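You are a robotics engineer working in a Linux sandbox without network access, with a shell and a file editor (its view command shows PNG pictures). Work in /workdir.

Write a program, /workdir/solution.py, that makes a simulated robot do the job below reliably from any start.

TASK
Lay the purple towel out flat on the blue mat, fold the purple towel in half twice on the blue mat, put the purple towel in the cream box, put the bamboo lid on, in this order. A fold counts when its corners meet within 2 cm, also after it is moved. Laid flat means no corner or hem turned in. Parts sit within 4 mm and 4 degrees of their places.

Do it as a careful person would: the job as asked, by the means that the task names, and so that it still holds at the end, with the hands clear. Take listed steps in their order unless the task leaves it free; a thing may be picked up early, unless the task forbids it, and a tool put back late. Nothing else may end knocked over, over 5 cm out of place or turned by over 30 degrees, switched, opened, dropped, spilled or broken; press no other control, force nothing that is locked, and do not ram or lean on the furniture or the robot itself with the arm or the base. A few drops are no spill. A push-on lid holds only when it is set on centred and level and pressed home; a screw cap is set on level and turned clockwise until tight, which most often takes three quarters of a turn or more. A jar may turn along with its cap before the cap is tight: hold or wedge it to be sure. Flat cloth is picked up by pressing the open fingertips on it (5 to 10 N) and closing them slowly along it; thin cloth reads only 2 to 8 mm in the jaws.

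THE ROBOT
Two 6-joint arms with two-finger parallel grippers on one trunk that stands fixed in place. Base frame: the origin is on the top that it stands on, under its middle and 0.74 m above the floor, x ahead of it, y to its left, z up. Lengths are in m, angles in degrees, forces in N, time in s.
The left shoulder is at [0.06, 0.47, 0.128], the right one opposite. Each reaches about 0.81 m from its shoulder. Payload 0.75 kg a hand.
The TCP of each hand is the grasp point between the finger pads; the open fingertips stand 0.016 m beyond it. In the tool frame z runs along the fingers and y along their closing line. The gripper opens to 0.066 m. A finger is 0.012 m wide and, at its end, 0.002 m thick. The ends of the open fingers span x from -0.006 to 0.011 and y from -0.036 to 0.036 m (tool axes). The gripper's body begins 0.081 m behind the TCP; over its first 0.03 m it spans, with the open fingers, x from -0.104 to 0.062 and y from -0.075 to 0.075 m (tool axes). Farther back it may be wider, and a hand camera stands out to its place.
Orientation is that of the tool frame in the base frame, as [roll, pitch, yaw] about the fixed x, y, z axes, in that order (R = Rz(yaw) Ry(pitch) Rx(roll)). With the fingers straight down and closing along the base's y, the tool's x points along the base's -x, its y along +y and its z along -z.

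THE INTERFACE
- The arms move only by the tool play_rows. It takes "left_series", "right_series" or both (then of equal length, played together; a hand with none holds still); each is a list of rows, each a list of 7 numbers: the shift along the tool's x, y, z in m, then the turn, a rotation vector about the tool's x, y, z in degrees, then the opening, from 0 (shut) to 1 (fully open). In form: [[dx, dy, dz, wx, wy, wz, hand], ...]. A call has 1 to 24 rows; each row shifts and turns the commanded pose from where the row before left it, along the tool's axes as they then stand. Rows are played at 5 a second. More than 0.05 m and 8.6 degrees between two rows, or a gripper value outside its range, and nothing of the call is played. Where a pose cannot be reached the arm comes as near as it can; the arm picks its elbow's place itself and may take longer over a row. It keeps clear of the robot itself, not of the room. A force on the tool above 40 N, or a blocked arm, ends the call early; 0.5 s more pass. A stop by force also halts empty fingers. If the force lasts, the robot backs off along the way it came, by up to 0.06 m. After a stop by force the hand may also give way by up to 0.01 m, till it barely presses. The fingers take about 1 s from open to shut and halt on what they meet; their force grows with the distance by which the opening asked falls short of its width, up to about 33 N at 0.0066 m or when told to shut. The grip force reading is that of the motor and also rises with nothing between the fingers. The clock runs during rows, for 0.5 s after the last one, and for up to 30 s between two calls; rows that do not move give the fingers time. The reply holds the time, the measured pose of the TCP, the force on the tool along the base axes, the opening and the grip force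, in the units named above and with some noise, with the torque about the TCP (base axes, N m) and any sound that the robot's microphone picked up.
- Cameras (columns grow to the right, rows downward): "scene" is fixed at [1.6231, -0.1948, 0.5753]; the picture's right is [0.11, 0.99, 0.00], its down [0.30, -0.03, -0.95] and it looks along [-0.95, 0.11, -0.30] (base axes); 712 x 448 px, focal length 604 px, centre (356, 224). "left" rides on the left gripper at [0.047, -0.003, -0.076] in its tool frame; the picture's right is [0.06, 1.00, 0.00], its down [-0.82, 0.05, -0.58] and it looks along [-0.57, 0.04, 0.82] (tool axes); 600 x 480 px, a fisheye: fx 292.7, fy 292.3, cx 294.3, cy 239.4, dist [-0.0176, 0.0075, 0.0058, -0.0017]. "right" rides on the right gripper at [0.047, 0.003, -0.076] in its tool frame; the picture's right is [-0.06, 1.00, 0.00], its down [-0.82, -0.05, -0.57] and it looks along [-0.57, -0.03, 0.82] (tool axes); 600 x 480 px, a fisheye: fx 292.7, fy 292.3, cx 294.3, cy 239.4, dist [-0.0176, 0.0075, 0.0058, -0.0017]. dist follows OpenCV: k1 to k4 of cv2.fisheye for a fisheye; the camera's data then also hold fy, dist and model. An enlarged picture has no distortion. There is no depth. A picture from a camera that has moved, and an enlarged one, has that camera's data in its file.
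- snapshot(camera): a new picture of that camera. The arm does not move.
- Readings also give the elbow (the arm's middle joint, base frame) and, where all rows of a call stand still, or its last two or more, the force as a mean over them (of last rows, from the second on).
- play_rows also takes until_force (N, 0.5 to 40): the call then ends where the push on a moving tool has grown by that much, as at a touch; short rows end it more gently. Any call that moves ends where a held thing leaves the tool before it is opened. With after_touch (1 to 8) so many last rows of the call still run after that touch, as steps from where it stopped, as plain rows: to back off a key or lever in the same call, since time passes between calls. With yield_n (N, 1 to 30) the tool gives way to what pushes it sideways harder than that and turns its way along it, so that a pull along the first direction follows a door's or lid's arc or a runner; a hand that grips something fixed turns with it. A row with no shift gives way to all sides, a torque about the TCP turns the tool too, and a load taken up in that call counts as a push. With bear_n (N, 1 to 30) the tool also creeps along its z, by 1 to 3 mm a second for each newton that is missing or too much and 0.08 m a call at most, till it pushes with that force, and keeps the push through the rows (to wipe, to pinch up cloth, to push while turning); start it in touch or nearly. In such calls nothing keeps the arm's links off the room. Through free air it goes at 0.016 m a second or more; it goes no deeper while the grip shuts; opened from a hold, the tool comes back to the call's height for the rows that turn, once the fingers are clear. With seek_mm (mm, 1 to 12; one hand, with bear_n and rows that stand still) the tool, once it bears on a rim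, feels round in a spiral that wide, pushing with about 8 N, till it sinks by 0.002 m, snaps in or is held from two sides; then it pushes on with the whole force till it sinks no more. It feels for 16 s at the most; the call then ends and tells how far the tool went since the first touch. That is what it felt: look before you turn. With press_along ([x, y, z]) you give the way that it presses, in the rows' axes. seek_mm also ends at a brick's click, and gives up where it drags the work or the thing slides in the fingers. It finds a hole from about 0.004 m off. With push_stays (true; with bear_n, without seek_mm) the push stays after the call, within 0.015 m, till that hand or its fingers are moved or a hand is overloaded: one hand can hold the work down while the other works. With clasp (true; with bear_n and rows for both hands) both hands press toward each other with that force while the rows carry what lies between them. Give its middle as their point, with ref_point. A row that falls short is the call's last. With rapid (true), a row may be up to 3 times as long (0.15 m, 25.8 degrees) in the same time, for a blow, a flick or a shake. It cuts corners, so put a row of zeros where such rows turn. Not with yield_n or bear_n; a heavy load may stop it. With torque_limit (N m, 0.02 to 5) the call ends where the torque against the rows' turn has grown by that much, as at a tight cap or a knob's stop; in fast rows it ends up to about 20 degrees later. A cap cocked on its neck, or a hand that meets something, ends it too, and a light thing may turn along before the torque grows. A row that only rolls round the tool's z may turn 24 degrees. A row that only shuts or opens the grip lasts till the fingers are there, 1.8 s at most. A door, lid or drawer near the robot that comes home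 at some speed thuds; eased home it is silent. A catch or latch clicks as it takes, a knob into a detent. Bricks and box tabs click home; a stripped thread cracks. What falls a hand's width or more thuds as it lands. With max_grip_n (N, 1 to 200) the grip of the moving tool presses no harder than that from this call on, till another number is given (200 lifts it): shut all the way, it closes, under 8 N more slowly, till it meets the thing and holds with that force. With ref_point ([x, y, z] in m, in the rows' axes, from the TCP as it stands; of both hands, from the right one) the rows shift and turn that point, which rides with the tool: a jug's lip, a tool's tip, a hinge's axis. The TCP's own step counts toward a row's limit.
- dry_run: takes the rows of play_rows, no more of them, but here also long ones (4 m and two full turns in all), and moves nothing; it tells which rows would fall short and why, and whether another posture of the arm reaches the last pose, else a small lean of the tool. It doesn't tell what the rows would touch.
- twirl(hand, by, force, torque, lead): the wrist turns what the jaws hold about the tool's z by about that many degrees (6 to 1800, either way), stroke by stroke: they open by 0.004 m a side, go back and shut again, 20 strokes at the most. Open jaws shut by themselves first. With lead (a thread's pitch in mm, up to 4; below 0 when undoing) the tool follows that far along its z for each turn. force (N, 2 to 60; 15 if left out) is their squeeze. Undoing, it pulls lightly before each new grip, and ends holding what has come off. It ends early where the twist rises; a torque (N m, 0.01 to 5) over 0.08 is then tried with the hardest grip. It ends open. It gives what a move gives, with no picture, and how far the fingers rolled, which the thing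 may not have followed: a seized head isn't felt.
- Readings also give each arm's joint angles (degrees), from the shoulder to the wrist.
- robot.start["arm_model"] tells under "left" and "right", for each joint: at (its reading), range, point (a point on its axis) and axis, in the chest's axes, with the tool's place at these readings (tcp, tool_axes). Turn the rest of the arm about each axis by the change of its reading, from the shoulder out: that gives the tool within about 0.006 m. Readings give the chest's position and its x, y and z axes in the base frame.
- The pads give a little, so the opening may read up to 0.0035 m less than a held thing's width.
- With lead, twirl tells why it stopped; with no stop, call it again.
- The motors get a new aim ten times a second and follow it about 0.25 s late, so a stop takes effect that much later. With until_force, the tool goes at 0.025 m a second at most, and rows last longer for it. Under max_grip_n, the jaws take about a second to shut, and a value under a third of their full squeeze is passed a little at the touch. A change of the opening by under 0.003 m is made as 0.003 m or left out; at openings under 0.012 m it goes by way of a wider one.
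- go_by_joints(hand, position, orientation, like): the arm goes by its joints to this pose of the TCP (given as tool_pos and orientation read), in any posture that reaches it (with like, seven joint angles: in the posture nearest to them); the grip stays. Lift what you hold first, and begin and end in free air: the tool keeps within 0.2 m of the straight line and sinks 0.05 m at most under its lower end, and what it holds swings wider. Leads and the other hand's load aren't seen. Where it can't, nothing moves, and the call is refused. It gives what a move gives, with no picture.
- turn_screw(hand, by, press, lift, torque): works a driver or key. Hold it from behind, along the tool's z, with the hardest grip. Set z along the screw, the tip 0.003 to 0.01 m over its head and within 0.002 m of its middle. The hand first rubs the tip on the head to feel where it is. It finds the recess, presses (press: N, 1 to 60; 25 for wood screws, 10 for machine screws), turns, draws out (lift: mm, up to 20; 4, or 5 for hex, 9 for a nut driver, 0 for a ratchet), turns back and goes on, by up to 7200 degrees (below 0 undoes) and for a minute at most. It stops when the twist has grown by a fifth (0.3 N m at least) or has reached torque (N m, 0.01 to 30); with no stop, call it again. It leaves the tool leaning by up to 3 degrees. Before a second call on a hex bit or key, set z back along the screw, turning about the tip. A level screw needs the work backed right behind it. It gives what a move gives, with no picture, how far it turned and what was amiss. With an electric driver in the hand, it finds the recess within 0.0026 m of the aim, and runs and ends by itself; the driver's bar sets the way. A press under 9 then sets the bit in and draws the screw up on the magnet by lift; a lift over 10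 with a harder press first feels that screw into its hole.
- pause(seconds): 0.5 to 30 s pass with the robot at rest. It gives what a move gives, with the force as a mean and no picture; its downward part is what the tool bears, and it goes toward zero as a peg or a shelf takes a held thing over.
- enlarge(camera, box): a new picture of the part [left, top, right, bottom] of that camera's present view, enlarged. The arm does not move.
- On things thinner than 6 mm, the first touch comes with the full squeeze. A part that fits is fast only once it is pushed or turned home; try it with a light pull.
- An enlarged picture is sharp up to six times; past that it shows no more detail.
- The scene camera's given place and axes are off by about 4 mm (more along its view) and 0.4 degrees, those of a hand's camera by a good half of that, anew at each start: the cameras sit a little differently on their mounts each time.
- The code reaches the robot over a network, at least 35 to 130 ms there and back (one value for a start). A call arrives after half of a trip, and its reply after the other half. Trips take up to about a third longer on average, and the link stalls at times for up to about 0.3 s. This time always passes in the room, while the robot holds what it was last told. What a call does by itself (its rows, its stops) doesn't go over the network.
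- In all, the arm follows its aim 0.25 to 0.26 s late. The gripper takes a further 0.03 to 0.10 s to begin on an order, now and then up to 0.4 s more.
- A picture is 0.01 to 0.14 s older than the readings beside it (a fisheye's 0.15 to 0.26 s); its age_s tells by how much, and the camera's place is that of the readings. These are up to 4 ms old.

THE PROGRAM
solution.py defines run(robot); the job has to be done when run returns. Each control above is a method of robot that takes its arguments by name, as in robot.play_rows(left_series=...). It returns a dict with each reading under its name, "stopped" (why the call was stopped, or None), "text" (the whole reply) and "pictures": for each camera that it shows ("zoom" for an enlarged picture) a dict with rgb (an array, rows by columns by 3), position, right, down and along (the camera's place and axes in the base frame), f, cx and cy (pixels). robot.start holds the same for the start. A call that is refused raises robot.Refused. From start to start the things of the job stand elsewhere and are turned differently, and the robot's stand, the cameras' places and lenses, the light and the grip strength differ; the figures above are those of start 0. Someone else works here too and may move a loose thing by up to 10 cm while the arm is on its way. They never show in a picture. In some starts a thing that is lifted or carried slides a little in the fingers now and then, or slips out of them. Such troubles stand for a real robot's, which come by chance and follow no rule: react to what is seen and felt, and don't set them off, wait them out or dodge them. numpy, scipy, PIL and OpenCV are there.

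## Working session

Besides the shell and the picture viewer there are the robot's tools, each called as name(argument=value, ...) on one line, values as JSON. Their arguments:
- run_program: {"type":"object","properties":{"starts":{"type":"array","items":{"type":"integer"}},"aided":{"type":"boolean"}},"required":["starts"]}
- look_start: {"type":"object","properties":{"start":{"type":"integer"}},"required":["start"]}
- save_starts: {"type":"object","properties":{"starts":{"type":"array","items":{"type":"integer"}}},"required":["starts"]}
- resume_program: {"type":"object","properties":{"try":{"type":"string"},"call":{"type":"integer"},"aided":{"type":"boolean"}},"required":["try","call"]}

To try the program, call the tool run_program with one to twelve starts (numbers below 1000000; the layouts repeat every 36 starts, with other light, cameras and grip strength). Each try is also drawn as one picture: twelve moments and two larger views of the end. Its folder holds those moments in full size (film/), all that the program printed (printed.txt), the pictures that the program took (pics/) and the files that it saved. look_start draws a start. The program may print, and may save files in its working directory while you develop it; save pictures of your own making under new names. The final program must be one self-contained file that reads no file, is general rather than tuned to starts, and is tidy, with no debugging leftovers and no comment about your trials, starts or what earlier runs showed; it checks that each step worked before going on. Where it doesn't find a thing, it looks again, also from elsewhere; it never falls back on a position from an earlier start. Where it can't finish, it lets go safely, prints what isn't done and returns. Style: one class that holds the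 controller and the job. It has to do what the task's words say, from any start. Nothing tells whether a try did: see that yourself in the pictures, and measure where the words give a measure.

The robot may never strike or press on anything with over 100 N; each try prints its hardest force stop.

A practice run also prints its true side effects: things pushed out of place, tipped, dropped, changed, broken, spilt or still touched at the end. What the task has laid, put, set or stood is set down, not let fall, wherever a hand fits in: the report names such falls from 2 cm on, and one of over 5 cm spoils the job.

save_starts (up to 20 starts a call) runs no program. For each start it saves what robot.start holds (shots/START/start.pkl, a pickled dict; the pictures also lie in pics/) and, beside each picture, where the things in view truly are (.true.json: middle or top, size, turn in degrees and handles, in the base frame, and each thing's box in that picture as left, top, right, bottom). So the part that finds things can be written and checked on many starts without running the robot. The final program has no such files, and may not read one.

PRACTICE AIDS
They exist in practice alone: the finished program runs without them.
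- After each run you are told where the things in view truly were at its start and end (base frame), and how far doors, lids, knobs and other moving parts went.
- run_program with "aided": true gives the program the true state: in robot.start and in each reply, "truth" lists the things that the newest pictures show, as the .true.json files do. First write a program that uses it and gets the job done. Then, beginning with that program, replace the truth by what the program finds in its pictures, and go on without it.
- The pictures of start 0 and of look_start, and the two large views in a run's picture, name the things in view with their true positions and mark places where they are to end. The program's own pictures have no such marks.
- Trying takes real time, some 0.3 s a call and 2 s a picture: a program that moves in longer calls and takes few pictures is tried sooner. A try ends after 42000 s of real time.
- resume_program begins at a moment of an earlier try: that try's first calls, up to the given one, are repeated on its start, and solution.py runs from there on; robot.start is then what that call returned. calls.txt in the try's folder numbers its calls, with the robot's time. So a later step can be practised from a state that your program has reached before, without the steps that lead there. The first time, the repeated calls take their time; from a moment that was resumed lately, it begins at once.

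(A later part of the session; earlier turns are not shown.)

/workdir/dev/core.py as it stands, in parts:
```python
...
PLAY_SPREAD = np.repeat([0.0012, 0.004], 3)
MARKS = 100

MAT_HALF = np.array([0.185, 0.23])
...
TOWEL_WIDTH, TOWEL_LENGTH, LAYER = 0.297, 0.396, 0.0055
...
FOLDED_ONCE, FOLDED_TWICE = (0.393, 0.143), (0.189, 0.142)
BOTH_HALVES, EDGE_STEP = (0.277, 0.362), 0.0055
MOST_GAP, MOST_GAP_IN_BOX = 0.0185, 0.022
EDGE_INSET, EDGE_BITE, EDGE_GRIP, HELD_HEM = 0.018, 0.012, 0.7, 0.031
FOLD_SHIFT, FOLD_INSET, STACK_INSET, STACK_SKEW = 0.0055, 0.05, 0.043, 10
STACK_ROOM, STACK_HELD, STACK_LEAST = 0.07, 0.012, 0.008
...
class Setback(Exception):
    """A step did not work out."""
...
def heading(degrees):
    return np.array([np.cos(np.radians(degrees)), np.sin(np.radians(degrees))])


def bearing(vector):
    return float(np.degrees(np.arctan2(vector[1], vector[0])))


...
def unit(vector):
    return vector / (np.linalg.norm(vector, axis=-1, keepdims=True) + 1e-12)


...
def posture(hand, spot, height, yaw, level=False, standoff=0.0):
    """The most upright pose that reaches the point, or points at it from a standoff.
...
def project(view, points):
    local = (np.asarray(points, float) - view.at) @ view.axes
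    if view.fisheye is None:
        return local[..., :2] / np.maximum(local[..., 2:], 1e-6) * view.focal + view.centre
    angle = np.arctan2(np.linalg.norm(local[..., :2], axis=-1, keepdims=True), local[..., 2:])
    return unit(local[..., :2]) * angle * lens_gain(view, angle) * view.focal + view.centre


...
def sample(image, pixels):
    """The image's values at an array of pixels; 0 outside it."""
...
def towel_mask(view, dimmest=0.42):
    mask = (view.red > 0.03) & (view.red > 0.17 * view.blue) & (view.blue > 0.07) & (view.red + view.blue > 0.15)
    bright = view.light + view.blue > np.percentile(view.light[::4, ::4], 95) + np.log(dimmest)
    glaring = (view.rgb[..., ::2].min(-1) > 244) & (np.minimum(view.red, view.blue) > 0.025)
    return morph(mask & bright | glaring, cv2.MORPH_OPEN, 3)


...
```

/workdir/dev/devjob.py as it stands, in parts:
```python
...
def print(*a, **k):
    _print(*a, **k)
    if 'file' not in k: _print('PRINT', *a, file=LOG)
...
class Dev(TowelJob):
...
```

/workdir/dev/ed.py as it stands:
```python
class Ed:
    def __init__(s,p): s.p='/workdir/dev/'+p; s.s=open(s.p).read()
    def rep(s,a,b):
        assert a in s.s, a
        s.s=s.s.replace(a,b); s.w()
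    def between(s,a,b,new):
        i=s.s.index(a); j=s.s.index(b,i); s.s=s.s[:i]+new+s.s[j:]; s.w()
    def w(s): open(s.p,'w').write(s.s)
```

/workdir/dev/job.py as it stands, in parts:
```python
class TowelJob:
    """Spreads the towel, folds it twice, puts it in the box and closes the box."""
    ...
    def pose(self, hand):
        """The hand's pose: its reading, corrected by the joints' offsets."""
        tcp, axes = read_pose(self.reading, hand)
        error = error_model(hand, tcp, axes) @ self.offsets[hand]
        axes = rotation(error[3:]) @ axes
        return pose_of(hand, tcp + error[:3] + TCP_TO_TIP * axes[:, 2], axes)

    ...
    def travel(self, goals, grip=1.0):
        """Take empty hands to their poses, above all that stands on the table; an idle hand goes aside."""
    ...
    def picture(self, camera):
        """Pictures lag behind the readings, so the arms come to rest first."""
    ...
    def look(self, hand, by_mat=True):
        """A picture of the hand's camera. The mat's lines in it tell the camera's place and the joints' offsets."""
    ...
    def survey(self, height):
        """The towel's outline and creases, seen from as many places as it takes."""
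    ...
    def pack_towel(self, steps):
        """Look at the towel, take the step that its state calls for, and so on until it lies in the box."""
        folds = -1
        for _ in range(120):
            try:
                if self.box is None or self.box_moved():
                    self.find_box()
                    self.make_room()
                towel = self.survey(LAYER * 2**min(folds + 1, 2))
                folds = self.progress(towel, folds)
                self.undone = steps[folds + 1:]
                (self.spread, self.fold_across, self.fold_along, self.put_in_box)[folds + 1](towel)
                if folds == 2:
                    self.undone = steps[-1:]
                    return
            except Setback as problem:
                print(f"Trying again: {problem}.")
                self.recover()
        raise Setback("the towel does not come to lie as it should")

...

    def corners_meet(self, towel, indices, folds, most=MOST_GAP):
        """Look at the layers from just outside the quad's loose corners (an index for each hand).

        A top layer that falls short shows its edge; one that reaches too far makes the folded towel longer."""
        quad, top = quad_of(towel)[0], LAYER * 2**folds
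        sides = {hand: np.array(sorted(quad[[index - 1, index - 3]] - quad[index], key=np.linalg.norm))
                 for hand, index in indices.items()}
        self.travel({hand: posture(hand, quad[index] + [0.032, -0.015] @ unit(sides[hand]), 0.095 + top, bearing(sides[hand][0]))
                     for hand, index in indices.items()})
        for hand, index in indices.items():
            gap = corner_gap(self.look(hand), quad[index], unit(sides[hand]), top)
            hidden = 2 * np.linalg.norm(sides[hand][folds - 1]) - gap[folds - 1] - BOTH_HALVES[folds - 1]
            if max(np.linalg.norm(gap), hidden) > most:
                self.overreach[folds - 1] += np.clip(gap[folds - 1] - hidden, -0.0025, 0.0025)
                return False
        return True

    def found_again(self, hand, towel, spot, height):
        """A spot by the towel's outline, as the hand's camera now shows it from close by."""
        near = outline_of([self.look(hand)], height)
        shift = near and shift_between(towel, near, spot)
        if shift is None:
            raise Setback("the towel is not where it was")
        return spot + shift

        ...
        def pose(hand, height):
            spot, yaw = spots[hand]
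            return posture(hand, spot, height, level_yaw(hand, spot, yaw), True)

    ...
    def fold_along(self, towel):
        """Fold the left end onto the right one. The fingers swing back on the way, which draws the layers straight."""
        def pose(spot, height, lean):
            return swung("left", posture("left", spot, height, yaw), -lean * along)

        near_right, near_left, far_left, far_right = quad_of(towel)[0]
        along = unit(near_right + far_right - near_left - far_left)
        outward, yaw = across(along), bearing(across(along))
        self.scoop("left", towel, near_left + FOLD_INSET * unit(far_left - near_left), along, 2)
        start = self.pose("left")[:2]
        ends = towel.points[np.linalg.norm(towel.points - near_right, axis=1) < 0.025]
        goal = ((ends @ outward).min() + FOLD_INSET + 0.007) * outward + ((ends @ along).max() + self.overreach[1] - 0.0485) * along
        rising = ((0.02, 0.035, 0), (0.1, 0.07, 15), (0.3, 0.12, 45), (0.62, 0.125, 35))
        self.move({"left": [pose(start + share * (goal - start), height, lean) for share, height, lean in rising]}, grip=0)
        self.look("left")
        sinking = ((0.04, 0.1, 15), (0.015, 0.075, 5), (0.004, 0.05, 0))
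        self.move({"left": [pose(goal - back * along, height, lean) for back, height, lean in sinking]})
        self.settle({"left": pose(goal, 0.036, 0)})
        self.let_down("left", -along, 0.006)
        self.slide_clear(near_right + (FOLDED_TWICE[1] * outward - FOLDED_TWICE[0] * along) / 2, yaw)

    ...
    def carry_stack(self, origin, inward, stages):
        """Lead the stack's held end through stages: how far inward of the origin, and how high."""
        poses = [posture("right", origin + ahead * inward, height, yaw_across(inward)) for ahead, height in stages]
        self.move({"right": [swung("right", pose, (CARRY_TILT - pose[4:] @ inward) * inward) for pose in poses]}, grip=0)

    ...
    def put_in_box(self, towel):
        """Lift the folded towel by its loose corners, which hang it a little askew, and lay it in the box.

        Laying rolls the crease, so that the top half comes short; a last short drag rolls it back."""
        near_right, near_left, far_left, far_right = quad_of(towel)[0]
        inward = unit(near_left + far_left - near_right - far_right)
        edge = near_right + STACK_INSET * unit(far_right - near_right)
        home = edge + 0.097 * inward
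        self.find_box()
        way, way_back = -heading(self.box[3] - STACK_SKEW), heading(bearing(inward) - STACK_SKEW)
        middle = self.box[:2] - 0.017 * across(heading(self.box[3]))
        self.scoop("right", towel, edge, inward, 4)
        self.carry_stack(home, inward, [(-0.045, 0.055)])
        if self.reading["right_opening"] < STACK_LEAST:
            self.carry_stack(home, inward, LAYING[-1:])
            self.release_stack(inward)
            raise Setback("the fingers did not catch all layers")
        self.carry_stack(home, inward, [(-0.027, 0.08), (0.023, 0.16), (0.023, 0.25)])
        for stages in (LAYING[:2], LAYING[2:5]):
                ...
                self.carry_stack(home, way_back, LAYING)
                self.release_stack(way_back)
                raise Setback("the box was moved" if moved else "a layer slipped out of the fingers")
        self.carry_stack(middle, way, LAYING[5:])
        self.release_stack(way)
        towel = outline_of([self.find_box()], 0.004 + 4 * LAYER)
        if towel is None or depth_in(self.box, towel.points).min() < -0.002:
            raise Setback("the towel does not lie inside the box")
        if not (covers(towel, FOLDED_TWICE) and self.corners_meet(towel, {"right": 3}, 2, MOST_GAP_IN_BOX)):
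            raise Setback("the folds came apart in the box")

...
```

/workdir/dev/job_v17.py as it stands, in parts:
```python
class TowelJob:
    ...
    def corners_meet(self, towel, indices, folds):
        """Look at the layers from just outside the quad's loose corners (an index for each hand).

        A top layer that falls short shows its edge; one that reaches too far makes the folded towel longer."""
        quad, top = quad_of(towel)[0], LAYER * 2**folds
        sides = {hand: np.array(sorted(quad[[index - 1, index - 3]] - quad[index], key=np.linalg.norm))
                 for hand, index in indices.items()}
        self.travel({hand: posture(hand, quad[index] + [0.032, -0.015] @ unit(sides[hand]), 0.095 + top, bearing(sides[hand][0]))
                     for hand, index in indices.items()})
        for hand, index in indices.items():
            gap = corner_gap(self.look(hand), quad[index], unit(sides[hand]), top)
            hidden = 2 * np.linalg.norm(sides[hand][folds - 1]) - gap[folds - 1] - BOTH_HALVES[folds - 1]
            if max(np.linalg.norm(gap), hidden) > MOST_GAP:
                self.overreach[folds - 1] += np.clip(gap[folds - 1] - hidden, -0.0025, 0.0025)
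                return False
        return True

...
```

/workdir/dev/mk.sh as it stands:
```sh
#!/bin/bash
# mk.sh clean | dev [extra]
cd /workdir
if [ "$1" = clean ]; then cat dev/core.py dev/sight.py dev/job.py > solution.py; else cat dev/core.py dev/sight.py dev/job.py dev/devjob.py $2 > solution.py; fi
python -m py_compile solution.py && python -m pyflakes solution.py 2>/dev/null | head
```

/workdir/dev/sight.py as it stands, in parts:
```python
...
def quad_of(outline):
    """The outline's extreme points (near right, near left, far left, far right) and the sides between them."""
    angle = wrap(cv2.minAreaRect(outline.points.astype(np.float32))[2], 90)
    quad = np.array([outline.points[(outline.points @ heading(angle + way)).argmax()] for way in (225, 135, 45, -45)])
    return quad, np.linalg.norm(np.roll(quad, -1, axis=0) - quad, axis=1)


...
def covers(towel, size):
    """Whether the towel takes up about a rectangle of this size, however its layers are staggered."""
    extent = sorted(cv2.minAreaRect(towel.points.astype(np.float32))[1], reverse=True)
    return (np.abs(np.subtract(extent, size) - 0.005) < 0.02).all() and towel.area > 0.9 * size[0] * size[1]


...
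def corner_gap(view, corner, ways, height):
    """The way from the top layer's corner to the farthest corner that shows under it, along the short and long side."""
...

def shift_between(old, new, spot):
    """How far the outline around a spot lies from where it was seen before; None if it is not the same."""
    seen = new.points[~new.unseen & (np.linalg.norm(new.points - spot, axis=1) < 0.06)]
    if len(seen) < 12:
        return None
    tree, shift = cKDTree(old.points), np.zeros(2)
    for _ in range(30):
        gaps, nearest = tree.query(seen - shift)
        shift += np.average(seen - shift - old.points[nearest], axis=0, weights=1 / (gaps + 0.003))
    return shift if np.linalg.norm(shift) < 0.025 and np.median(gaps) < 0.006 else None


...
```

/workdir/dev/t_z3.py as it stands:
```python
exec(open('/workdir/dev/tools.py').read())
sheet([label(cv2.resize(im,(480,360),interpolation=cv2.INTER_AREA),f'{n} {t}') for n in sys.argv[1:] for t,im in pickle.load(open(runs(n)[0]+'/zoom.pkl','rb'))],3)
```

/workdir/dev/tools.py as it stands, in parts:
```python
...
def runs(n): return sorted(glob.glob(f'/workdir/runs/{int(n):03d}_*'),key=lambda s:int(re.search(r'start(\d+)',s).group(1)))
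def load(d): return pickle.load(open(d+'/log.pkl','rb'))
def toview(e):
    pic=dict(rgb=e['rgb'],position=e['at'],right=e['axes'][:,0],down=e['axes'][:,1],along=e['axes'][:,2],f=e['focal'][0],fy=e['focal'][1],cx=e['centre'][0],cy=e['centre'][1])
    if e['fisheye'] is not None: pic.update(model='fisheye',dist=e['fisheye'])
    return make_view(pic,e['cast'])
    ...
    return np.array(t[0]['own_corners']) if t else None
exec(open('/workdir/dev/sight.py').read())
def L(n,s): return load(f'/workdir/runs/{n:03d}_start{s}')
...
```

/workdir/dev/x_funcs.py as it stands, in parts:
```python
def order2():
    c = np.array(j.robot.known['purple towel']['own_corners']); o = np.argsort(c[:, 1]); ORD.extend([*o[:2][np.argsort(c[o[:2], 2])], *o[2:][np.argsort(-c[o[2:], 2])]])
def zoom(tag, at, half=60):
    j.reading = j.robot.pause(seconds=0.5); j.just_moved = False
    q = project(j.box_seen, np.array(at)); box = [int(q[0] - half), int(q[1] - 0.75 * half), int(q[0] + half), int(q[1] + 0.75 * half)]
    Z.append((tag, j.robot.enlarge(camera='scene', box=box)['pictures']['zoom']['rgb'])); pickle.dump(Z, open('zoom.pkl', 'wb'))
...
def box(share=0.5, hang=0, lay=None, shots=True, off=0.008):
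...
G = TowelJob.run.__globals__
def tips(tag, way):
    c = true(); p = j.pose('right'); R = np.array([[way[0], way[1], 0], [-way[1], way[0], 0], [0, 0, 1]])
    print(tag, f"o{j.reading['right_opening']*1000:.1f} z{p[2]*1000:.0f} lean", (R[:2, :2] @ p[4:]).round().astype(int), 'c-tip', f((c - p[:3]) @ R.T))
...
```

View /workdir/view/a.png

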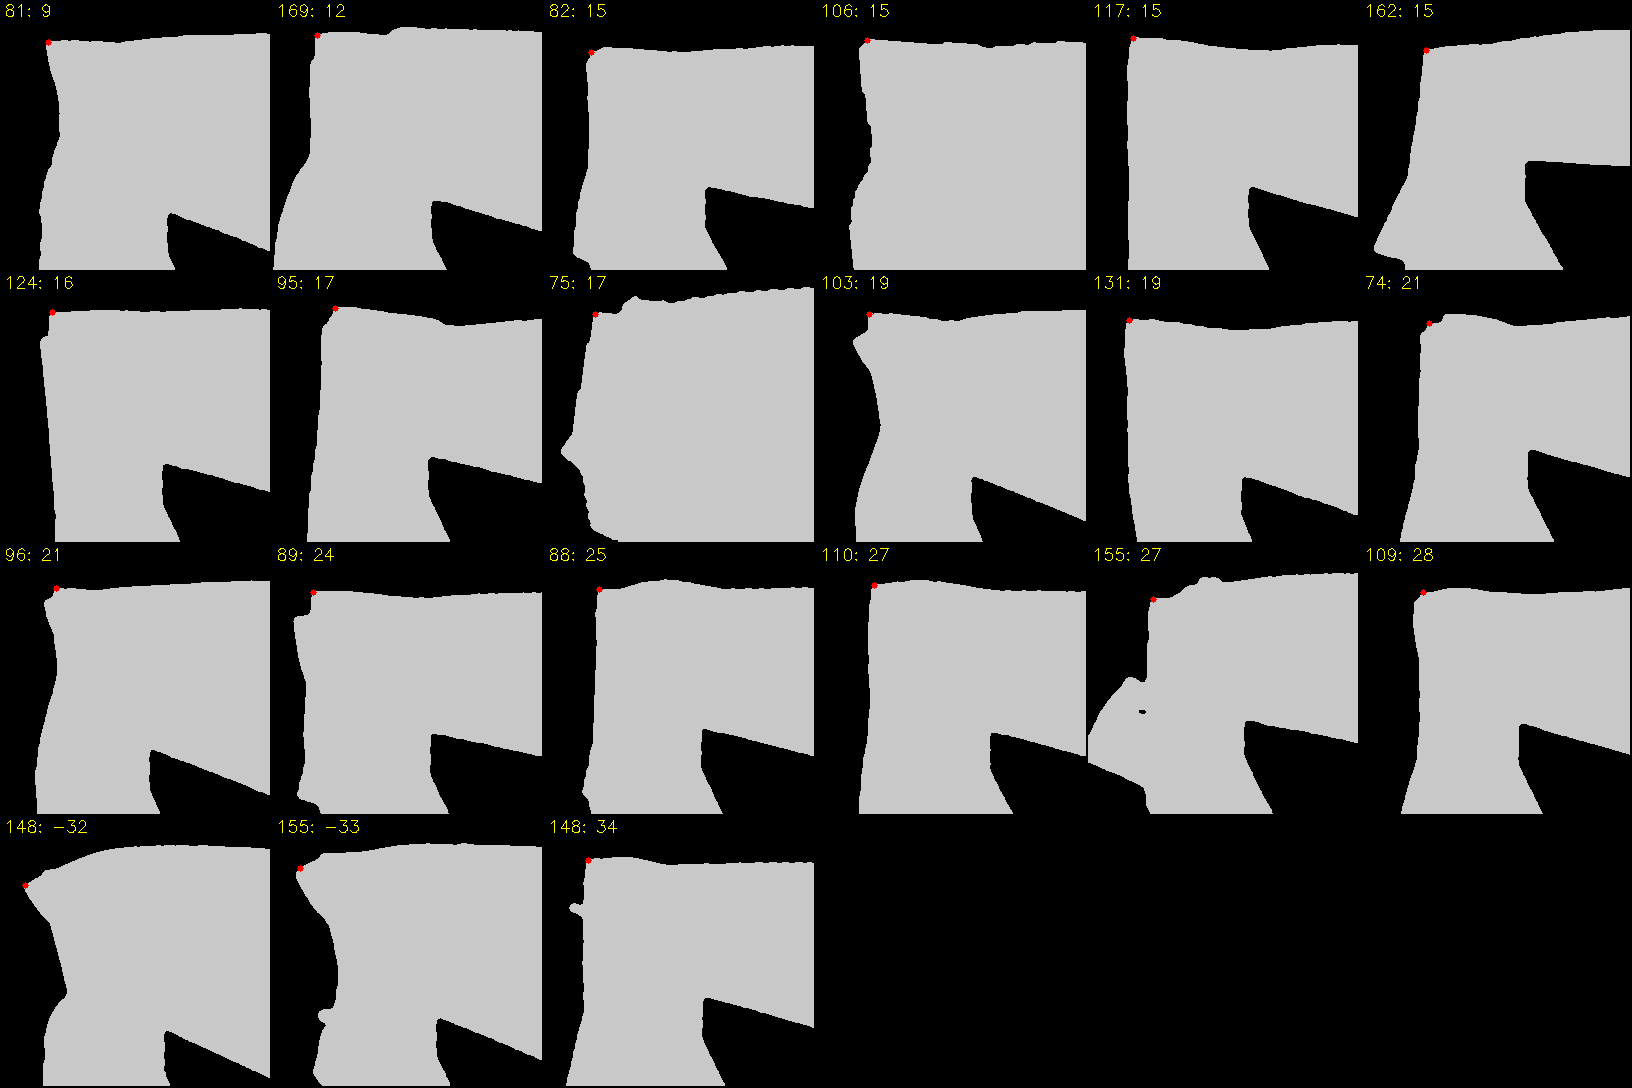

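```bash
cd /workdir/dev; cp job.py job_v18.py; cp core.py core_v18.py; cp sight.py sight_v18.py; cat > /tmp/e.py <<'EOF'
exec(open('/workdir/dev/ed.py').read())
j=Ed('job.py'); c=Ed('core.py'); s=Ed('sight.py')
s.rep('''def shift_between(''','''def bellies(view, corner, ways, height):
    """How far the short and the long side bow out behind a corner, as they do where a lower corner is turned in."""
    span = np.arange(-0.025, 0.1, 0.0005)
    grid = np.stack(np.meshgrid(span, span, indexing="ij"), -1)
    pixels = project(view, np.dstack([corner + grid @ ways, np.full(grid.shape[:2], height)]))
    mask = cv2.GaussianBlur(sample(towel_mask(view, 0.25), pixels), (0, 0), 1.5) > 0.5
    row, column = np.unravel_index(np.where(mask, grid.sum(-1), 1).argmin(), mask.shape)
    sides = span[mask[row + 6:row + 80].argmax(1)], span[mask[:, column + 8:column + 120].argmax(0)]
    return np.array([(np.linspace(side[:3].mean(), side[-6:].mean(), len(side)) - side).max() for side in sides])


def shift_between(''')
j.rep('''    def corners_meet(self, towel, indices, folds, most=MOST_GAP):''','''    def corners_meet(self, towel, indices, folds, carried=False):''')
j.rep('''            gap = corner_gap(self.look(hand), quad[index], unit(sides[hand]), top)
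''','''            sight = self.look(hand), quad[index], unit(sides[hand]), top
            gap = corner_gap(*sight)
            if carried:
                return np.linalg.norm(gap) < MOST_GAP_IN_BOX and (bellies(*sight) < MOST_BELLIES).all()
''')
j.rep('hidden) > most:','hidden) > MOST_GAP:')
j.rep('2, MOST_GAP_IN_BOX))','2, True))')
c.rep('MOST_GAP, MOST_GAP_IN_BOX = 0.0185, 0.022','MOST_GAP, MOST_GAP_IN_BOX, MOST_BELLIES = 0.0185, 0.022, (0.0045, 0.0021)')
j.rep('self.overreach[1] - 0.0485)','self.overreach[1] - 0.0505)')
j.rep('middle = self.box[:2] - 0.017 * across','middle = self.box[:2] + (STACK_INSET - 0.06) * across')
EOF
python /tmp/e.py; cat > t_ie.py <<'EOF'
exec(open('/workdir/dev/tools.py').read())
for s,true,tw,far,u in sorted(pickle.load(open('/tmp/ib.pkl','rb')),key=lambda e:abs(e[1])):
    u=u or far; q=quad_of(tw)[0]; w=unit(np.array(sorted(q[[2,0]]-q[3],key=np.linalg.norm))); b=bellies(u,q[3],w,0.022); g=np.linalg.norm(corner_gap(u,q[3],w,0.022))
    print(f'{s}:{true}:{"ok" if g<MOST_GAP_IN_BOX and (b<MOST_BELLIES).all() and covers(tw,FOLDED_TWICE) else "NO"}',end='  ')
EOF
python t_ie.py; echo; grep -n "def trial" -A22 x_funcs.py; sed -n 80,130p devjob.py
```

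```text
81:9:ok  169:12:ok  82:15:ok  106:15:ok  117:15:ok  162:15:ok  124:16:ok  95:17:ok  75:17:NO  103:19:NO  131:19:ok  74:21:NO  96:21:NO  89:24:NO  88:25:NO  110:27:NO  155:27:NO  109:28:NO  148:-32:NO  155:-33:NO  148:34:NO  
180:def trial(room=None, full=True, **consts):
181-    towel = args[0]; G.update(consts); j.box_seen = j.picture('scene'); j.look('left'); true()
182-    if room:
183-        G['STACK_ROOM'] = room; j.travel({'left': posture('left', towel.points.mean(0), 0.12, 0)}); j.slide_clear(towel.points.mean(0), 0); towel = j.survey(4 * LAYER)
184-    rep('MAT', np.array([0, 1.]), 'left'); Y = np.array([0, 1.])
185-    class Done(Exception): pass
186-    def carry(_, origin, inward, stages):
187-        if len(stages) == 1: tips('  scooped', inward); shot('scooped')
188-        TowelJob.carry_stack(j, origin, inward, stages); tips('  stage', inward)
189-        if len(stages) == 1 or len(stages) > 4: zoom('stage', j.pose('right')[:3] + [0, 0, 0.01], 45)
190-        if not full and len(stages) == 3: raise Done
191-    Dev.carry_stack = carry
192-    try: j.put_in_box(towel); print('OK')
193-    except Setback as e: print('SETBACK', e)
194-    except Done: return
195-    rep('BOXED', -heading(j.box[3])); print([l.strip() for l in open('log.txt') if 'GAP' in l][-1:]); Z.append(('last', j.views[-1]['rgb'])); pickle.dump(Z, open('zoom.pkl', 'wb'))
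196-def inbox(tag):
197-    c = true(); R = turn(j.box[3])[:2, :2]; print(tag, 'corners', f((c[:, :2] - j.box[:2]) @ R), 'z', f(c[:, 2]), 'spread', round(1000 * np.linalg.norm(c[:, None, :2] - c[:, :2], axis=-1).max()), 'tip', f((j.pose('right')[:2] - j.box[:2]) @ R), f(j.pose('right')[2]), 'F', j.reading['right_contact_force'], 'box', j.robot.known['cream box']['centre'])
198-def measure():
199-    j.holding.clear(); v = j.find_box(); Z.append(('box', v.rgb[40:340, 100:500])); towel = outline_of([v], 0.004 + 4 * LAYER); quad = quad_of(towel)[0]
200-    ways = -np.array([-across(heading(j.box[3])), heading(j.box[3])])
201-    j.travel({'right': posture('right', quad[3] + [0.032, -0.015] @ ways, 0.095 + 4 * LAYER, bearing(ways[0]))})
202-    v = j.look('right'); Z.append(('close', v.rgb[20:260, 100:420])); pickle.dump(Z, open('zoom.pkl', 'wb'))
        finally:
            s._step = before
            if name in ('find_box', 'put_lid_on', 'grip_knob', 'work_in'):
                say('  BOX', r3(s.box, 4) if s.box is not None else None, 'lid', r3(s.lid, 4) if s.lid is not None else None, [(n, {k: v for k, v in t.items() if k in ('centre', 'middle', 'turn', 'turn_deg', 'yaw', 'tilt')}) for n, t in s.robot.known.items() if n in ('cream box', 'bamboo lid')])
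            if name == 'put_in_box': say('  INBOX', s.tw())
            if name in ('spread', 'fold_across', 'fold_along', 'put_in_box', 'put_lid_on'): s.save()
    return f
for _n in 'find_mat find_box survey make_room spread shake_out hang_by_tip take_tail lay_by_diagonal lay_out fold_across fold_along slide_clear put_in_box scoop release_stack put_lid_on grip_knob work_in put_lid_back recover'.split():
    if hasattr(TowelJob, _n): setattr(Dev, _n, _logged(_n))
_fit_rectangle = fit_rectangle
def fit_rectangle(view, image, half, pose, *a):
    p, h = _fit_rectangle(view, image, half, pose, *a); say('      fit', r3(p[:3], 4), r3(p[3:], 2), r3(h, 2)); return p, h
_corner_gap = corner_gap
def corner_gap(*a):
    r = _corner_gap(*a); say('  GAP', r3(r * 1000, 1), round(1000 * np.linalg.norm(r), 1)); return r
def run(robot):
    j = Dev(robot)
    try: experiment(j)
    except (Exception, KeyboardInterrupt):
        traceback.print_exc(limit=-3); traceback.print_exc(file=LOG)
    say('END', j.robot.t); j.save()
def experiment(j): j.run()
```

```bash
cd /workdir/dev; grep -n "^G\b\|^G =\|G=" x_funcs.py | head -3; grep -n "def tips" -A4 x_funcs.py; ls ../runs/098_start117/*.pkl ../runs/098_start124/*.pkl; cat >> x_funcs.py <<'EOF'
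def quick(fold_first=False, **consts):
    G.update(consts); j.box_seen = j.picture('scene'); towel = args[0]
    if fold_first: order2(); j.fold_along(towel); towel = j.survey(4 * LAYER)
    else: j.look('left'); true()
    rep('MAT', np.array([0, 1.]), 'left')
    def carry(_, origin, inward, stages):
        TowelJob.carry_stack(j, origin, inward, stages); tips('  stage', inward)
        if len(stages) == 3 and stages[-1][1] > 0.2: zoom('hanging', j.pose('right')[:3] - [0, 0, 0.05], 70)
    Dev.carry_stack = carry
    _b = G['bellies']
    def bel(*a): r = _b(*a); print('bellies', (r * 1000).round(1)); return r
    G['bellies'] = bel
    try: j.put_in_box(towel); print('OK')
    except Setback as e: print('SETBACK', e)
    rep('BOXED', -heading(j.box[3])); print([l.strip() for l in open('log.txt') if 'GAP' in l][-1:])
    Z.extend(('end', v['rgb']) for v in [v for v in j.views if v['name'] == 'right'][-2:]); pickle.dump(Z, open('zoom.pkl', 'wb'))
EOF
cat > plan.json <<'EOF'
[["116_start74/states/150_put_in_box","quick(STACK_INSET=0.027, STACK_SKEW=14)"]]
EOF
echo 0 > k.txt; ./mk.sh dev dev/x_any.py
```

```text
176:G = TowelJob.run.__globals__
177:def tips(tag, way):
178-    c = true(); p = j.pose('right'); R = np.array([[way[0], way[1], 0], [-way[1], way[0], 0], [0, 0, 1]])
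179-    print(tag, f"o{j.reading['right_opening']*1000:.1f} z{p[2]*1000:.0f} lean", (R[:2, :2] @ p[4:]).round().astype(int), 'c-tip', f((c - p[:3]) @ R.T))
180-def trial(room=None, full=True, **consts):
181-    towel = args[0]; G.update(consts); j.box_seen = j.picture('scene'); j.look('left'); true()
../runs/098_start117/s113.pkl
../runs/098_start124/s128.pkl
```

resume_program(try="116_start74", call=150, aided=true)

```text
start 74: the program ran to its end; ended at 247 s after 34 calls; force stops 0; side effects: none; picture: runs/121_start74/film.png
truly, at the start (base frame, m): purple towel middle [0.395, 0.521, 0.026], its own corners [[0.398, 0.44, 0.003], [0.497, 0.55, 0.01], [0.282, 0.564, 0.003], [0.427, 0.432, 0.045]], 23% lying open; blue mat top [0.385, 0.155, 0.0], turned 90.0 degrees; cream box top [0.372, -0.181, 0.005], turned 96.0 degrees; cream box middle [0.372, -0.181, 0.028], turned 96.0 degrees; bamboo lid middle [0.326, -0.444, 0.017], turned 93.0 degrees
truly, at the end (base frame, m): purple towel middle [0.374, -0.192, 0.02], its own corners [[0.464, -0.254, 0.013], [0.466, -0.241, 0.019], [0.466, -0.25, 0.036], [0.458, -0.251, 0.01]], 24% lying open; blue mat top [0.385, 0.155, 0.0], turned 90.0 degrees; cream box top [0.372, -0.183, 0.005], turned 95.0 degrees; cream box middle [0.372, -0.183, 0.028], turned 95.0 degrees; bamboo lid middle [0.326, -0.444, 0.017], turned 93.0 degrees
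VARIANT ['116_start74/states/150_put_in_box', 'quick(STACK_INSET=0.027, STACK_SKEW=14)']
MAT o65.7 tip [300 420 253] bottom [226 10 3] rel [[-10 4 6] [-11 -7 11] [-6 -2 21]] top 0.029 spread 13
  stage o11.6 z45 lean [21  1] c-tip [[-7 28 -3] [-9 32 9] [-9 23 16] [-5 29 43]]
  stage o11.6 z232 lean [ 31 -11] c-tip [[-7 23 -10] [-11 29 2] [-13 22 10] [-13 33 37]]
  stage o11.2 z189 lean [21 -1] c-tip [[-10 21 -9] [-11 28 3] [-10 18 12] [-4 29 39]]
  stage o11.2 z104 lean [21  0] c-tip [[-10 20 -9] [-11 27 3] [-9 16 12] [-4 27 40]]
  stage o11.2 z26 lean [21  0] c-tip [[-10 19 -9] [-11 27 2] [-9 17 11] [-3 28 39]]
bellies [2.1 0.5]
OK
BOXED o65.7 tip [479 -216 124] bottom [458 -251 10] rel [[-6 4 3] [-9 -9 9] [-8 0 26]] top 0.047 spread 13
['GAP [5.0, 0.2] 5.0']
```

```bash
cd /workdir/dev; python t_z3.py 121
```

```text
(no output)
```

View /workdir/view/a.png

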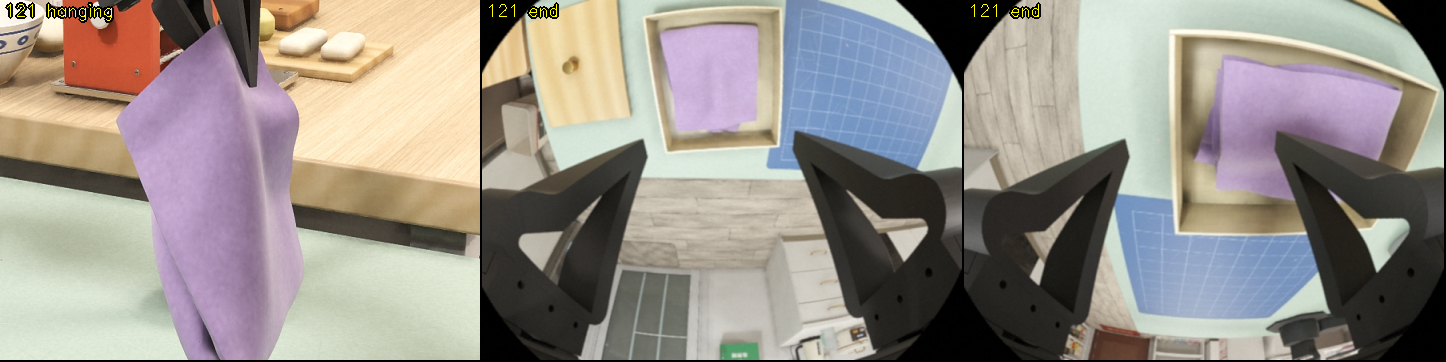

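```bash
cd /workdir/dev; cat > /tmp/e.py <<'EOF'
exec(open('/workdir/dev/ed.py').read())
j=Ed('job.py'); c=Ed('core.py'); s=Ed('sight.py')
s.between('def bellies(','def shift_between(','''def belly(view, corner, ways, height):
    """How far the outline bows out behind a corner, as it does where a lower corner is turned in or falls far short.

    Sharp steps right by the corner are the other layers' corners, and do not count."""
    span = np.arange(-0.025, 0.1, 0.0005)
    grid = np.stack(np.meshgrid(span, span, indexing="ij"), -1)
    pixels = project(view, np.dstack([corner + grid @ ways, np.full(grid.shape[:2], height)]))
    mask = cv2.GaussianBlur(sample(towel_mask(view, 0.25), pixels), (0, 0), 1.5) > 0.5
    row, column = np.unravel_index(np.where(mask, grid.sum(-1), 1).argmin(), mask.shape)
    if max(row, column) > 110:
        raise Setback("the towel is not where it was")
    bows = []
    for side in (span[mask[row:row + 80].argmax(1)], span[mask[:, column:column + 130].argmax(0)]):
        side = side[6 + np.nonzero(side[:26] - side[4:30] > 0.0012)[0].max(initial=0):]
        bows.append((np.linspace(side[:3].mean(), side[-6:].mean(), len(side)) - side).max())
    return max(bows)


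''')
j.between('    def corners_meet(','    def found_again(','''    def corner_views(self, towel, indices, top):
        """Look at corners of the quad (an index for each hand) from just outside.

        Yields the view, the corner, and its short and long side."""
        quad = quad_of(towel)[0]
        sides = {hand: np.array(sorted(quad[[index - 1, index - 3]] - quad[index], key=np.linalg.norm))
                 for hand, index in indices.items()}
        self.travel({hand: posture(hand, quad[index] + [0.032, -0.015] @ unit(sides[hand]), 0.095 + top, bearing(sides[hand][0]))
                     for hand, index in indices.items()})
        for hand, index in indices.items():
            yield self.look(hand), quad[index], sides[hand]

    def corners_meet(self, towel, indices, folds):
        """A top layer that falls short shows its edge; one that reaches too far makes the folded towel longer."""
        top = LAYER * 2**folds
        for view, corner, sides in self.corner_views(towel, indices, top):
            gap = corner_gap(view, corner, unit(sides), top)
            hidden = 2 * np.linalg.norm(sides[folds - 1]) - gap[folds - 1] - BOTH_HALVES[folds - 1]
            if max(np.linalg.norm(gap), hidden) > MOST_GAP:
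                self.overreach[folds - 1] += np.clip(gap[folds - 1] - hidden, -0.0025, 0.0025)
                return False
        return True

    def folds_held(self, towel):
        """Whether the towel in the box still has its size, with its four corners together."""
        if not covers(towel, FOLDED_TWICE):
            return False
        view, corner, sides = next(self.corner_views(towel, {"right": 3}, 4 * LAYER))
        sight = view, corner, unit(sides), 4 * LAYER
        return np.linalg.norm(corner_gap(*sight)) < MOST_GAP_IN_BOX and belly(*sight) < MOST_BELLY

''')
j.rep('if not (covers(towel, FOLDED_TWICE) and self.corners_meet(towel, {"right": 3}, 2, True)):','if not self.folds_held(towel):')
c.rep('MOST_GAP, MOST_GAP_IN_BOX, MOST_BELLIES = 0.0185, 0.022, (0.0045, 0.0021)','MOST_GAP, MOST_GAP_IN_BOX, MOST_BELLY = 0.0185, 0.022, 0.0026')
c.rep('0.0055, 0.05, 0.043, 10','0.0055, 0.05, 0.027, 14')
EOF
python /tmp/e.py; cat > t_ie.py <<'EOF'
exec(open('/workdir/dev/tools.py').read())
for s,true,tw,far,u in sorted(pickle.load(open('/tmp/ib.pkl','rb')),key=lambda e:abs(e[1])):
    u=u or far; q=quad_of(tw)[0]; w=unit(np.array(sorted(q[[2,0]]-q[3],key=np.linalg.norm))); b=belly(u,q[3],w,0.022); g=np.linalg.norm(corner_gap(u,q[3],w,0.022))
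    print(f'{s}:{true}: b{b*1000:.1f} g{g*1000:.0f}',end=' | ')
print('\nmat')
for s in (155,148,162):
    for tag,t,tw,vs,u in pickle.load(open(f'/tmp/r2_{s}.pkl','rb')):
        if u is None or tag!='F2': continue
        q=quad_of(tw)[0]; w=unit(np.array(sorted(q[[-1,-3]]-q[0],key=np.linalg.norm))); print(f'{s}@{t:.0f} b{belly(u,q[0],w,0.022)*1000:.1f}',end=' | ')
print('\naided mat')
for n in (116,118):
    for d in runs(n):
        V,C=load(d)
        for note in pickle.load(open(d+'/notes.pkl','rb')):
            if note[0]=='meet' and note[4]==({'right':0},2):
                q=quad_of(note[3])[0]; w=unit(np.array(sorted(q[[-1,-3]]-q[0],key=np.linalg.norm))); print(d[-3:],f'b{belly(toview(V[note[2]]),q[0],w,0.022)*1000:.1f}',end=' | ')
EOF
python t_ie.py
```

```text
81:9: b0.4 g15 | 169:12: b1.6 g17 | 82:15: b1.3 g10 | 106:15: b1.1 g5 | 117:15: b1.1 g18 | 162:15: b0.6 g18 | 124:16: b0.9 g14 | 95:17: b1.7 g9 | 75:17: b2.2 g14 | 103:19: b0.4 g23 | 131:19: b1.3 g15 | 74:21: b0.7 g8 | 96:21: b0.3 g27 | 89:24: b0.8 g26 | 88:25: b5.0 g2 | 110:27: b3.3 g5 | 155:27: b7.2 g20 | 109:28: b2.2 g8 | 148:-32: b3.6 g32 | 155:-33: b0.9 g33 | 148:34: b7.7 g11 | 
mat
155@209 b1.8 | 155@389 b6.6 | 155@648 b5.8 | 155@825 b0.3 | 155@1028 b3.4 | 155@1348 b0.7 | 155@2148 b1.4 | 155@2494 b6.4 | 155@2710 b0.4 | 148@230 b0.7 | 148@577 b0.6 | 148@1195 b4.8 | 148@1603 b2.1 | 148@1955 b0.8 | 162@167 b0.4 | 
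aided mat
t74 b1.3 | t81 b1.3 | t88 b1.6 | t95 b0.7 | 109 b0.5 | t75 b0.6 | t82 b1.0 | t89 b0.6 | t96 b0.8 | 103 b0.4 | 106 b1.2 | 
```

```bash
cd /workdir/dev; cat > /tmp/e.py <<'EOF'
exec(open('/workdir/dev/ed.py').read())
j=Ed('job.py'); c=Ed('core.py')
c.rep('0.0185, 0.022, 0.0026','0.0185, 0.022, 0.002')
c.rep('(0.277, 0.362)','(0.277, 0.364)')
j.rep('for _ in range(120):','for _ in range(MOST_ROUNDS):')
c.rep('MARKS = 100\n','MARKS, MOST_ROUNDS = 100, 60\n')
j.rep('middle = self.box[:2] + (STACK_INSET - 0.06) * across','middle = self.box[:2] - 0.033 * across')
j.rep('which hang it a little askew','which hang it askew')
EOF
python /tmp/e.py; ./mk.sh clean; cp job.py job_v19.py; cp core.py core_v19.py; cp sight.py sight_v19.py; cd ..; python - <<'EOF'
import pickle, numpy as np, solution as S
from types import SimpleNamespace
s,true,tw,far,u=[e for e in pickle.load(open('/tmp/ib.pkl','rb')) if e[0]==162][0]
j=S.TowelJob(SimpleNamespace(start={})); j.travel=lambda *a:None; j.look=lambda h:u
print(j.folds_held(tw))
tag,t,tw,vs,u=pickle.load(open('/tmp/r2_155.pkl','rb'))[0]; print(j.corners_meet(tw,{'right':0},2))
EOF
sed -n 1,45p solution.py
```

```text
True
True
from contextlib import suppress
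from itertools import combinations
from types import SimpleNamespace

import cv2
import numpy as np
from scipy.ndimage import gaussian_filter, gaussian_filter1d, maximum_filter1d, median_filter
from scipy.optimize import least_squares
from scipy.spatial import cKDTree
from scipy.spatial.transform import Rotation

HANDS = ("left", "right")
SHOULDER = {"left": np.array([0.06, 0.47, 0.128]), "right": np.array([0.06, -0.47, 0.128])}
UPPER_ARM, FOREARM, WRIST_TO_TCP, TCP_TO_TIP = 0.3059, 0.3, 0.2, 0.016
FULL_OPENING = 0.066
FINGER_CORNER = (0.0075, 0.034)
MOST_LEAN, LONGEST_SPAN = 20, 0.588
LONGEST_ROW = np.array([0.049, 8.5])
FINGERS_DOWN = np.diag([-1.0, 1.0, -1.0])
OFFSET_SPREAD = np.array([0.015, 0.012, 0.012, 0.05, 0.03, 0.05, 0.01, 0.01, 0.003])
PLAY_SPREAD = np.repeat([0.0012, 0.004], 3)
MARKS, MOST_ROUNDS = 100, 60

MAT_HALF = np.array([0.185, 0.23])
GRID_HALF, GRID_STEP = np.array([0.16, 0.2]), 0.04
TABLE_TINT = np.array([-0.075, -0.035])

TOWEL_WIDTH, TOWEL_LENGTH, LAYER = 0.297, 0.396, 0.0055
FLAT, OPEN_AREA = (0.389, 0.287), 0.082
FOLDED_ONCE, FOLDED_TWICE = (0.393, 0.143), (0.189, 0.142)
BOTH_HALVES, EDGE_STEP = (0.277, 0.364), 0.0055
MOST_GAP, MOST_GAP_IN_BOX, MOST_BELLY = 0.0185, 0.022, 0.002
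EDGE_INSET, EDGE_BITE, EDGE_GRIP, HELD_HEM = 0.018, 0.012, 0.7, 0.031
FOLD_SHIFT, FOLD_INSET, STACK_INSET, STACK_SKEW = 0.0055, 0.05, 0.027, 14
STACK_ROOM, STACK_HELD, STACK_LEAST = 0.07, 0.012, 0.008
SCOOPS = {2: (0.056, 0.045, 0.005), 4: (0.066, 0.054, 0.0215)}
MOST_TILT, CARRY_TILT = 28, 21
LAYING = [(0.07, 0.25), (0.075, 0.19), (0.084, 0.17), (0.074, 0.148), (0.026, 0.1), (-0.013, 0.068), (-0.024, 0.052),
          (-0.022, 0.024), (-0.031, 0.02), (-0.04, 0.02), (-0.049, 0.02)]

CASE_HALF, OPENING_HALF = np.array([0.124, 0.099]), np.array([0.12, 0.095])
BOX_GAP, LEEWAY = 0.032, 0.018
RIM_HEIGHT, PLATE, PLUG, KNOB_GRIP = 0.055, 0.005, 0.007, 0.008

PARKING = {"left": ((0.3, 0.42), 0.25, 0), "right": ((0.28, -0.36), 0.24, 20)}
```

```bash
cd /workdir; ls -la solution.py dev | head -60; wc -l solution.py; ls runs 2>/dev/null | tail -5
```

```text
-rw-r--r-- 1 agent agent 77970 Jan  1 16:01 solution.py

dev:
total 32556
drwxr-xr-x 2 agent agent     4096 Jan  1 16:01 .
drwxr-xr-x 9 agent agent     4096 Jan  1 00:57 ..
-rw-r--r-- 1 agent agent      569 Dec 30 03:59 awb.py
-rw-r--r-- 1 agent agent     4770 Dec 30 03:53 base.py
-rw-r--r-- 1 agent agent     2110 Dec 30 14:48 cam.py
-rw-r--r-- 1 agent agent     1669 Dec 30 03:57 colstat.py
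-rw-r--r-- 1 agent agent    19083 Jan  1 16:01 core.py
-rw-r--r-- 1 agent agent    18630 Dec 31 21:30 core_v10.py
-rw-r--r-- 1 agent agent    18780 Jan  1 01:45 core_v11.py
-rw-r--r-- 1 agent agent    18896 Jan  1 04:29 core_v12.py
-rw-r--r-- 1 agent agent    19023 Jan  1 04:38 core_v13.py
-rw-r--r-- 1 agent agent    19024 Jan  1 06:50 core_v14.py
-rw-r--r-- 1 agent agent    19024 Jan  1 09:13 core_v15.py
-rw-r--r-- 1 agent agent    19023 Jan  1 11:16 core_v16.py
-rw-r--r-- 1 agent agent    19023 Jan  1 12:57 core_v17.py
-rw-r--r-- 1 agent agent    19047 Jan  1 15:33 core_v18.py
-rw-r--r-- 1 agent agent    19083 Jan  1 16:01 core_v19.py
-rw-r--r-- 1 agent agent    15626 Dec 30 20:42 core_v2.py
-rw-r--r-- 1 agent agent    17848 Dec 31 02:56 core_v5.py
-rw-r--r-- 1 agent agent    17860 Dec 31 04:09 core_v6.py
-rw-r--r-- 1 agent agent    18550 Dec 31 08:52 core_v7.py
-rw-r--r-- 1 agent agent    18568 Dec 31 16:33 core_v8.py
-rw-r--r-- 1 agent agent    18609 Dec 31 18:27 core_v9.py
-rw-r--r-- 1 agent agent     6553 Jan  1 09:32 devjob.py
-rw-r--r-- 1 agent agent     2976 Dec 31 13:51 e1.py
-rw-r--r-- 1 agent agent     1417 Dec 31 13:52 e2.py
-rw-r--r-- 1 agent agent      271 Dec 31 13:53 e3.py
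-rw-r--r-- 1 agent agent      701 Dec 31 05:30 e4.py
-rw-r--r-- 1 agent agent     2874 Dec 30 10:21 e5.py
-rw-r--r-- 1 agent agent     2847 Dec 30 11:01 e6.py
-rw-r--r-- 1 agent agent     2428 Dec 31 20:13 e7.py
-rw-r--r-- 1 agent agent     1074 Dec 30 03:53 e_cal.py
-rw-r--r-- 1 agent agent     2814 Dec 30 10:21 ecommon.py
-rw-r--r-- 1 agent agent      300 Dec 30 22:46 ed.py
-rw-r--r-- 1 agent agent     3791 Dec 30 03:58 fit0.py
-rw-r--r-- 1 agent agent 31430292 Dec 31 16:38 g.pkl
-rw-r--r-- 1 agent agent    42777 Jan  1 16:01 job.py
-rw-r--r-- 1 agent agent     4690 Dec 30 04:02 job0.py
-rw-r--r-- 1 agent agent    41184 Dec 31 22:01 job_closed.py
-rw-r--r-- 1 agent agent    31371 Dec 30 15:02 job_v1.py
-rw-r--r-- 1 agent agent    40144 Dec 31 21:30 job_v10.py
-rw-r--r-- 1 agent agent    41099 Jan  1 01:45 job_v11.py
-rw-r--r-- 1 agent agent    40943 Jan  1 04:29 job_v12.py
-rw-r--r-- 1 agent agent    41736 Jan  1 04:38 job_v13.py
-rw-r--r-- 1 agent agent    41868 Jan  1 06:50 job_v14.py
-rw-r--r-- 1 agent agent    41867 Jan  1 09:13 job_v15.py
-rw-r--r-- 1 agent agent    42014 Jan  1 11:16 job_v16.py
-rw-r--r-- 1 agent agent    42218 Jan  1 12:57 job_v17.py
-rw-r--r-- 1 agent agent    42202 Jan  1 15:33 job_v18.py
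-rw-r--r-- 1 agent agent    42777 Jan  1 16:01 job_v19.py
-rw-r--r-- 1 agent agent    32122 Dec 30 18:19 job_v2.py
-rw-r--r-- 1 agent agent    32959 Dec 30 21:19 job_v3.py
-rw-r--r-- 1 agent agent    33789 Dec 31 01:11 job_v4.py
-rw-r--r-- 1 agent agent    35949 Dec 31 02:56 job_v5.py
-rw-r--r-- 1 agent agent    35949 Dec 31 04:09 job_v6.py
-rw-r--r-- 1 agent agent    39761 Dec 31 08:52 job_v7.py
1468 solution.py
120_start148
120_start155
120_start162
120_start169
121_start74
```

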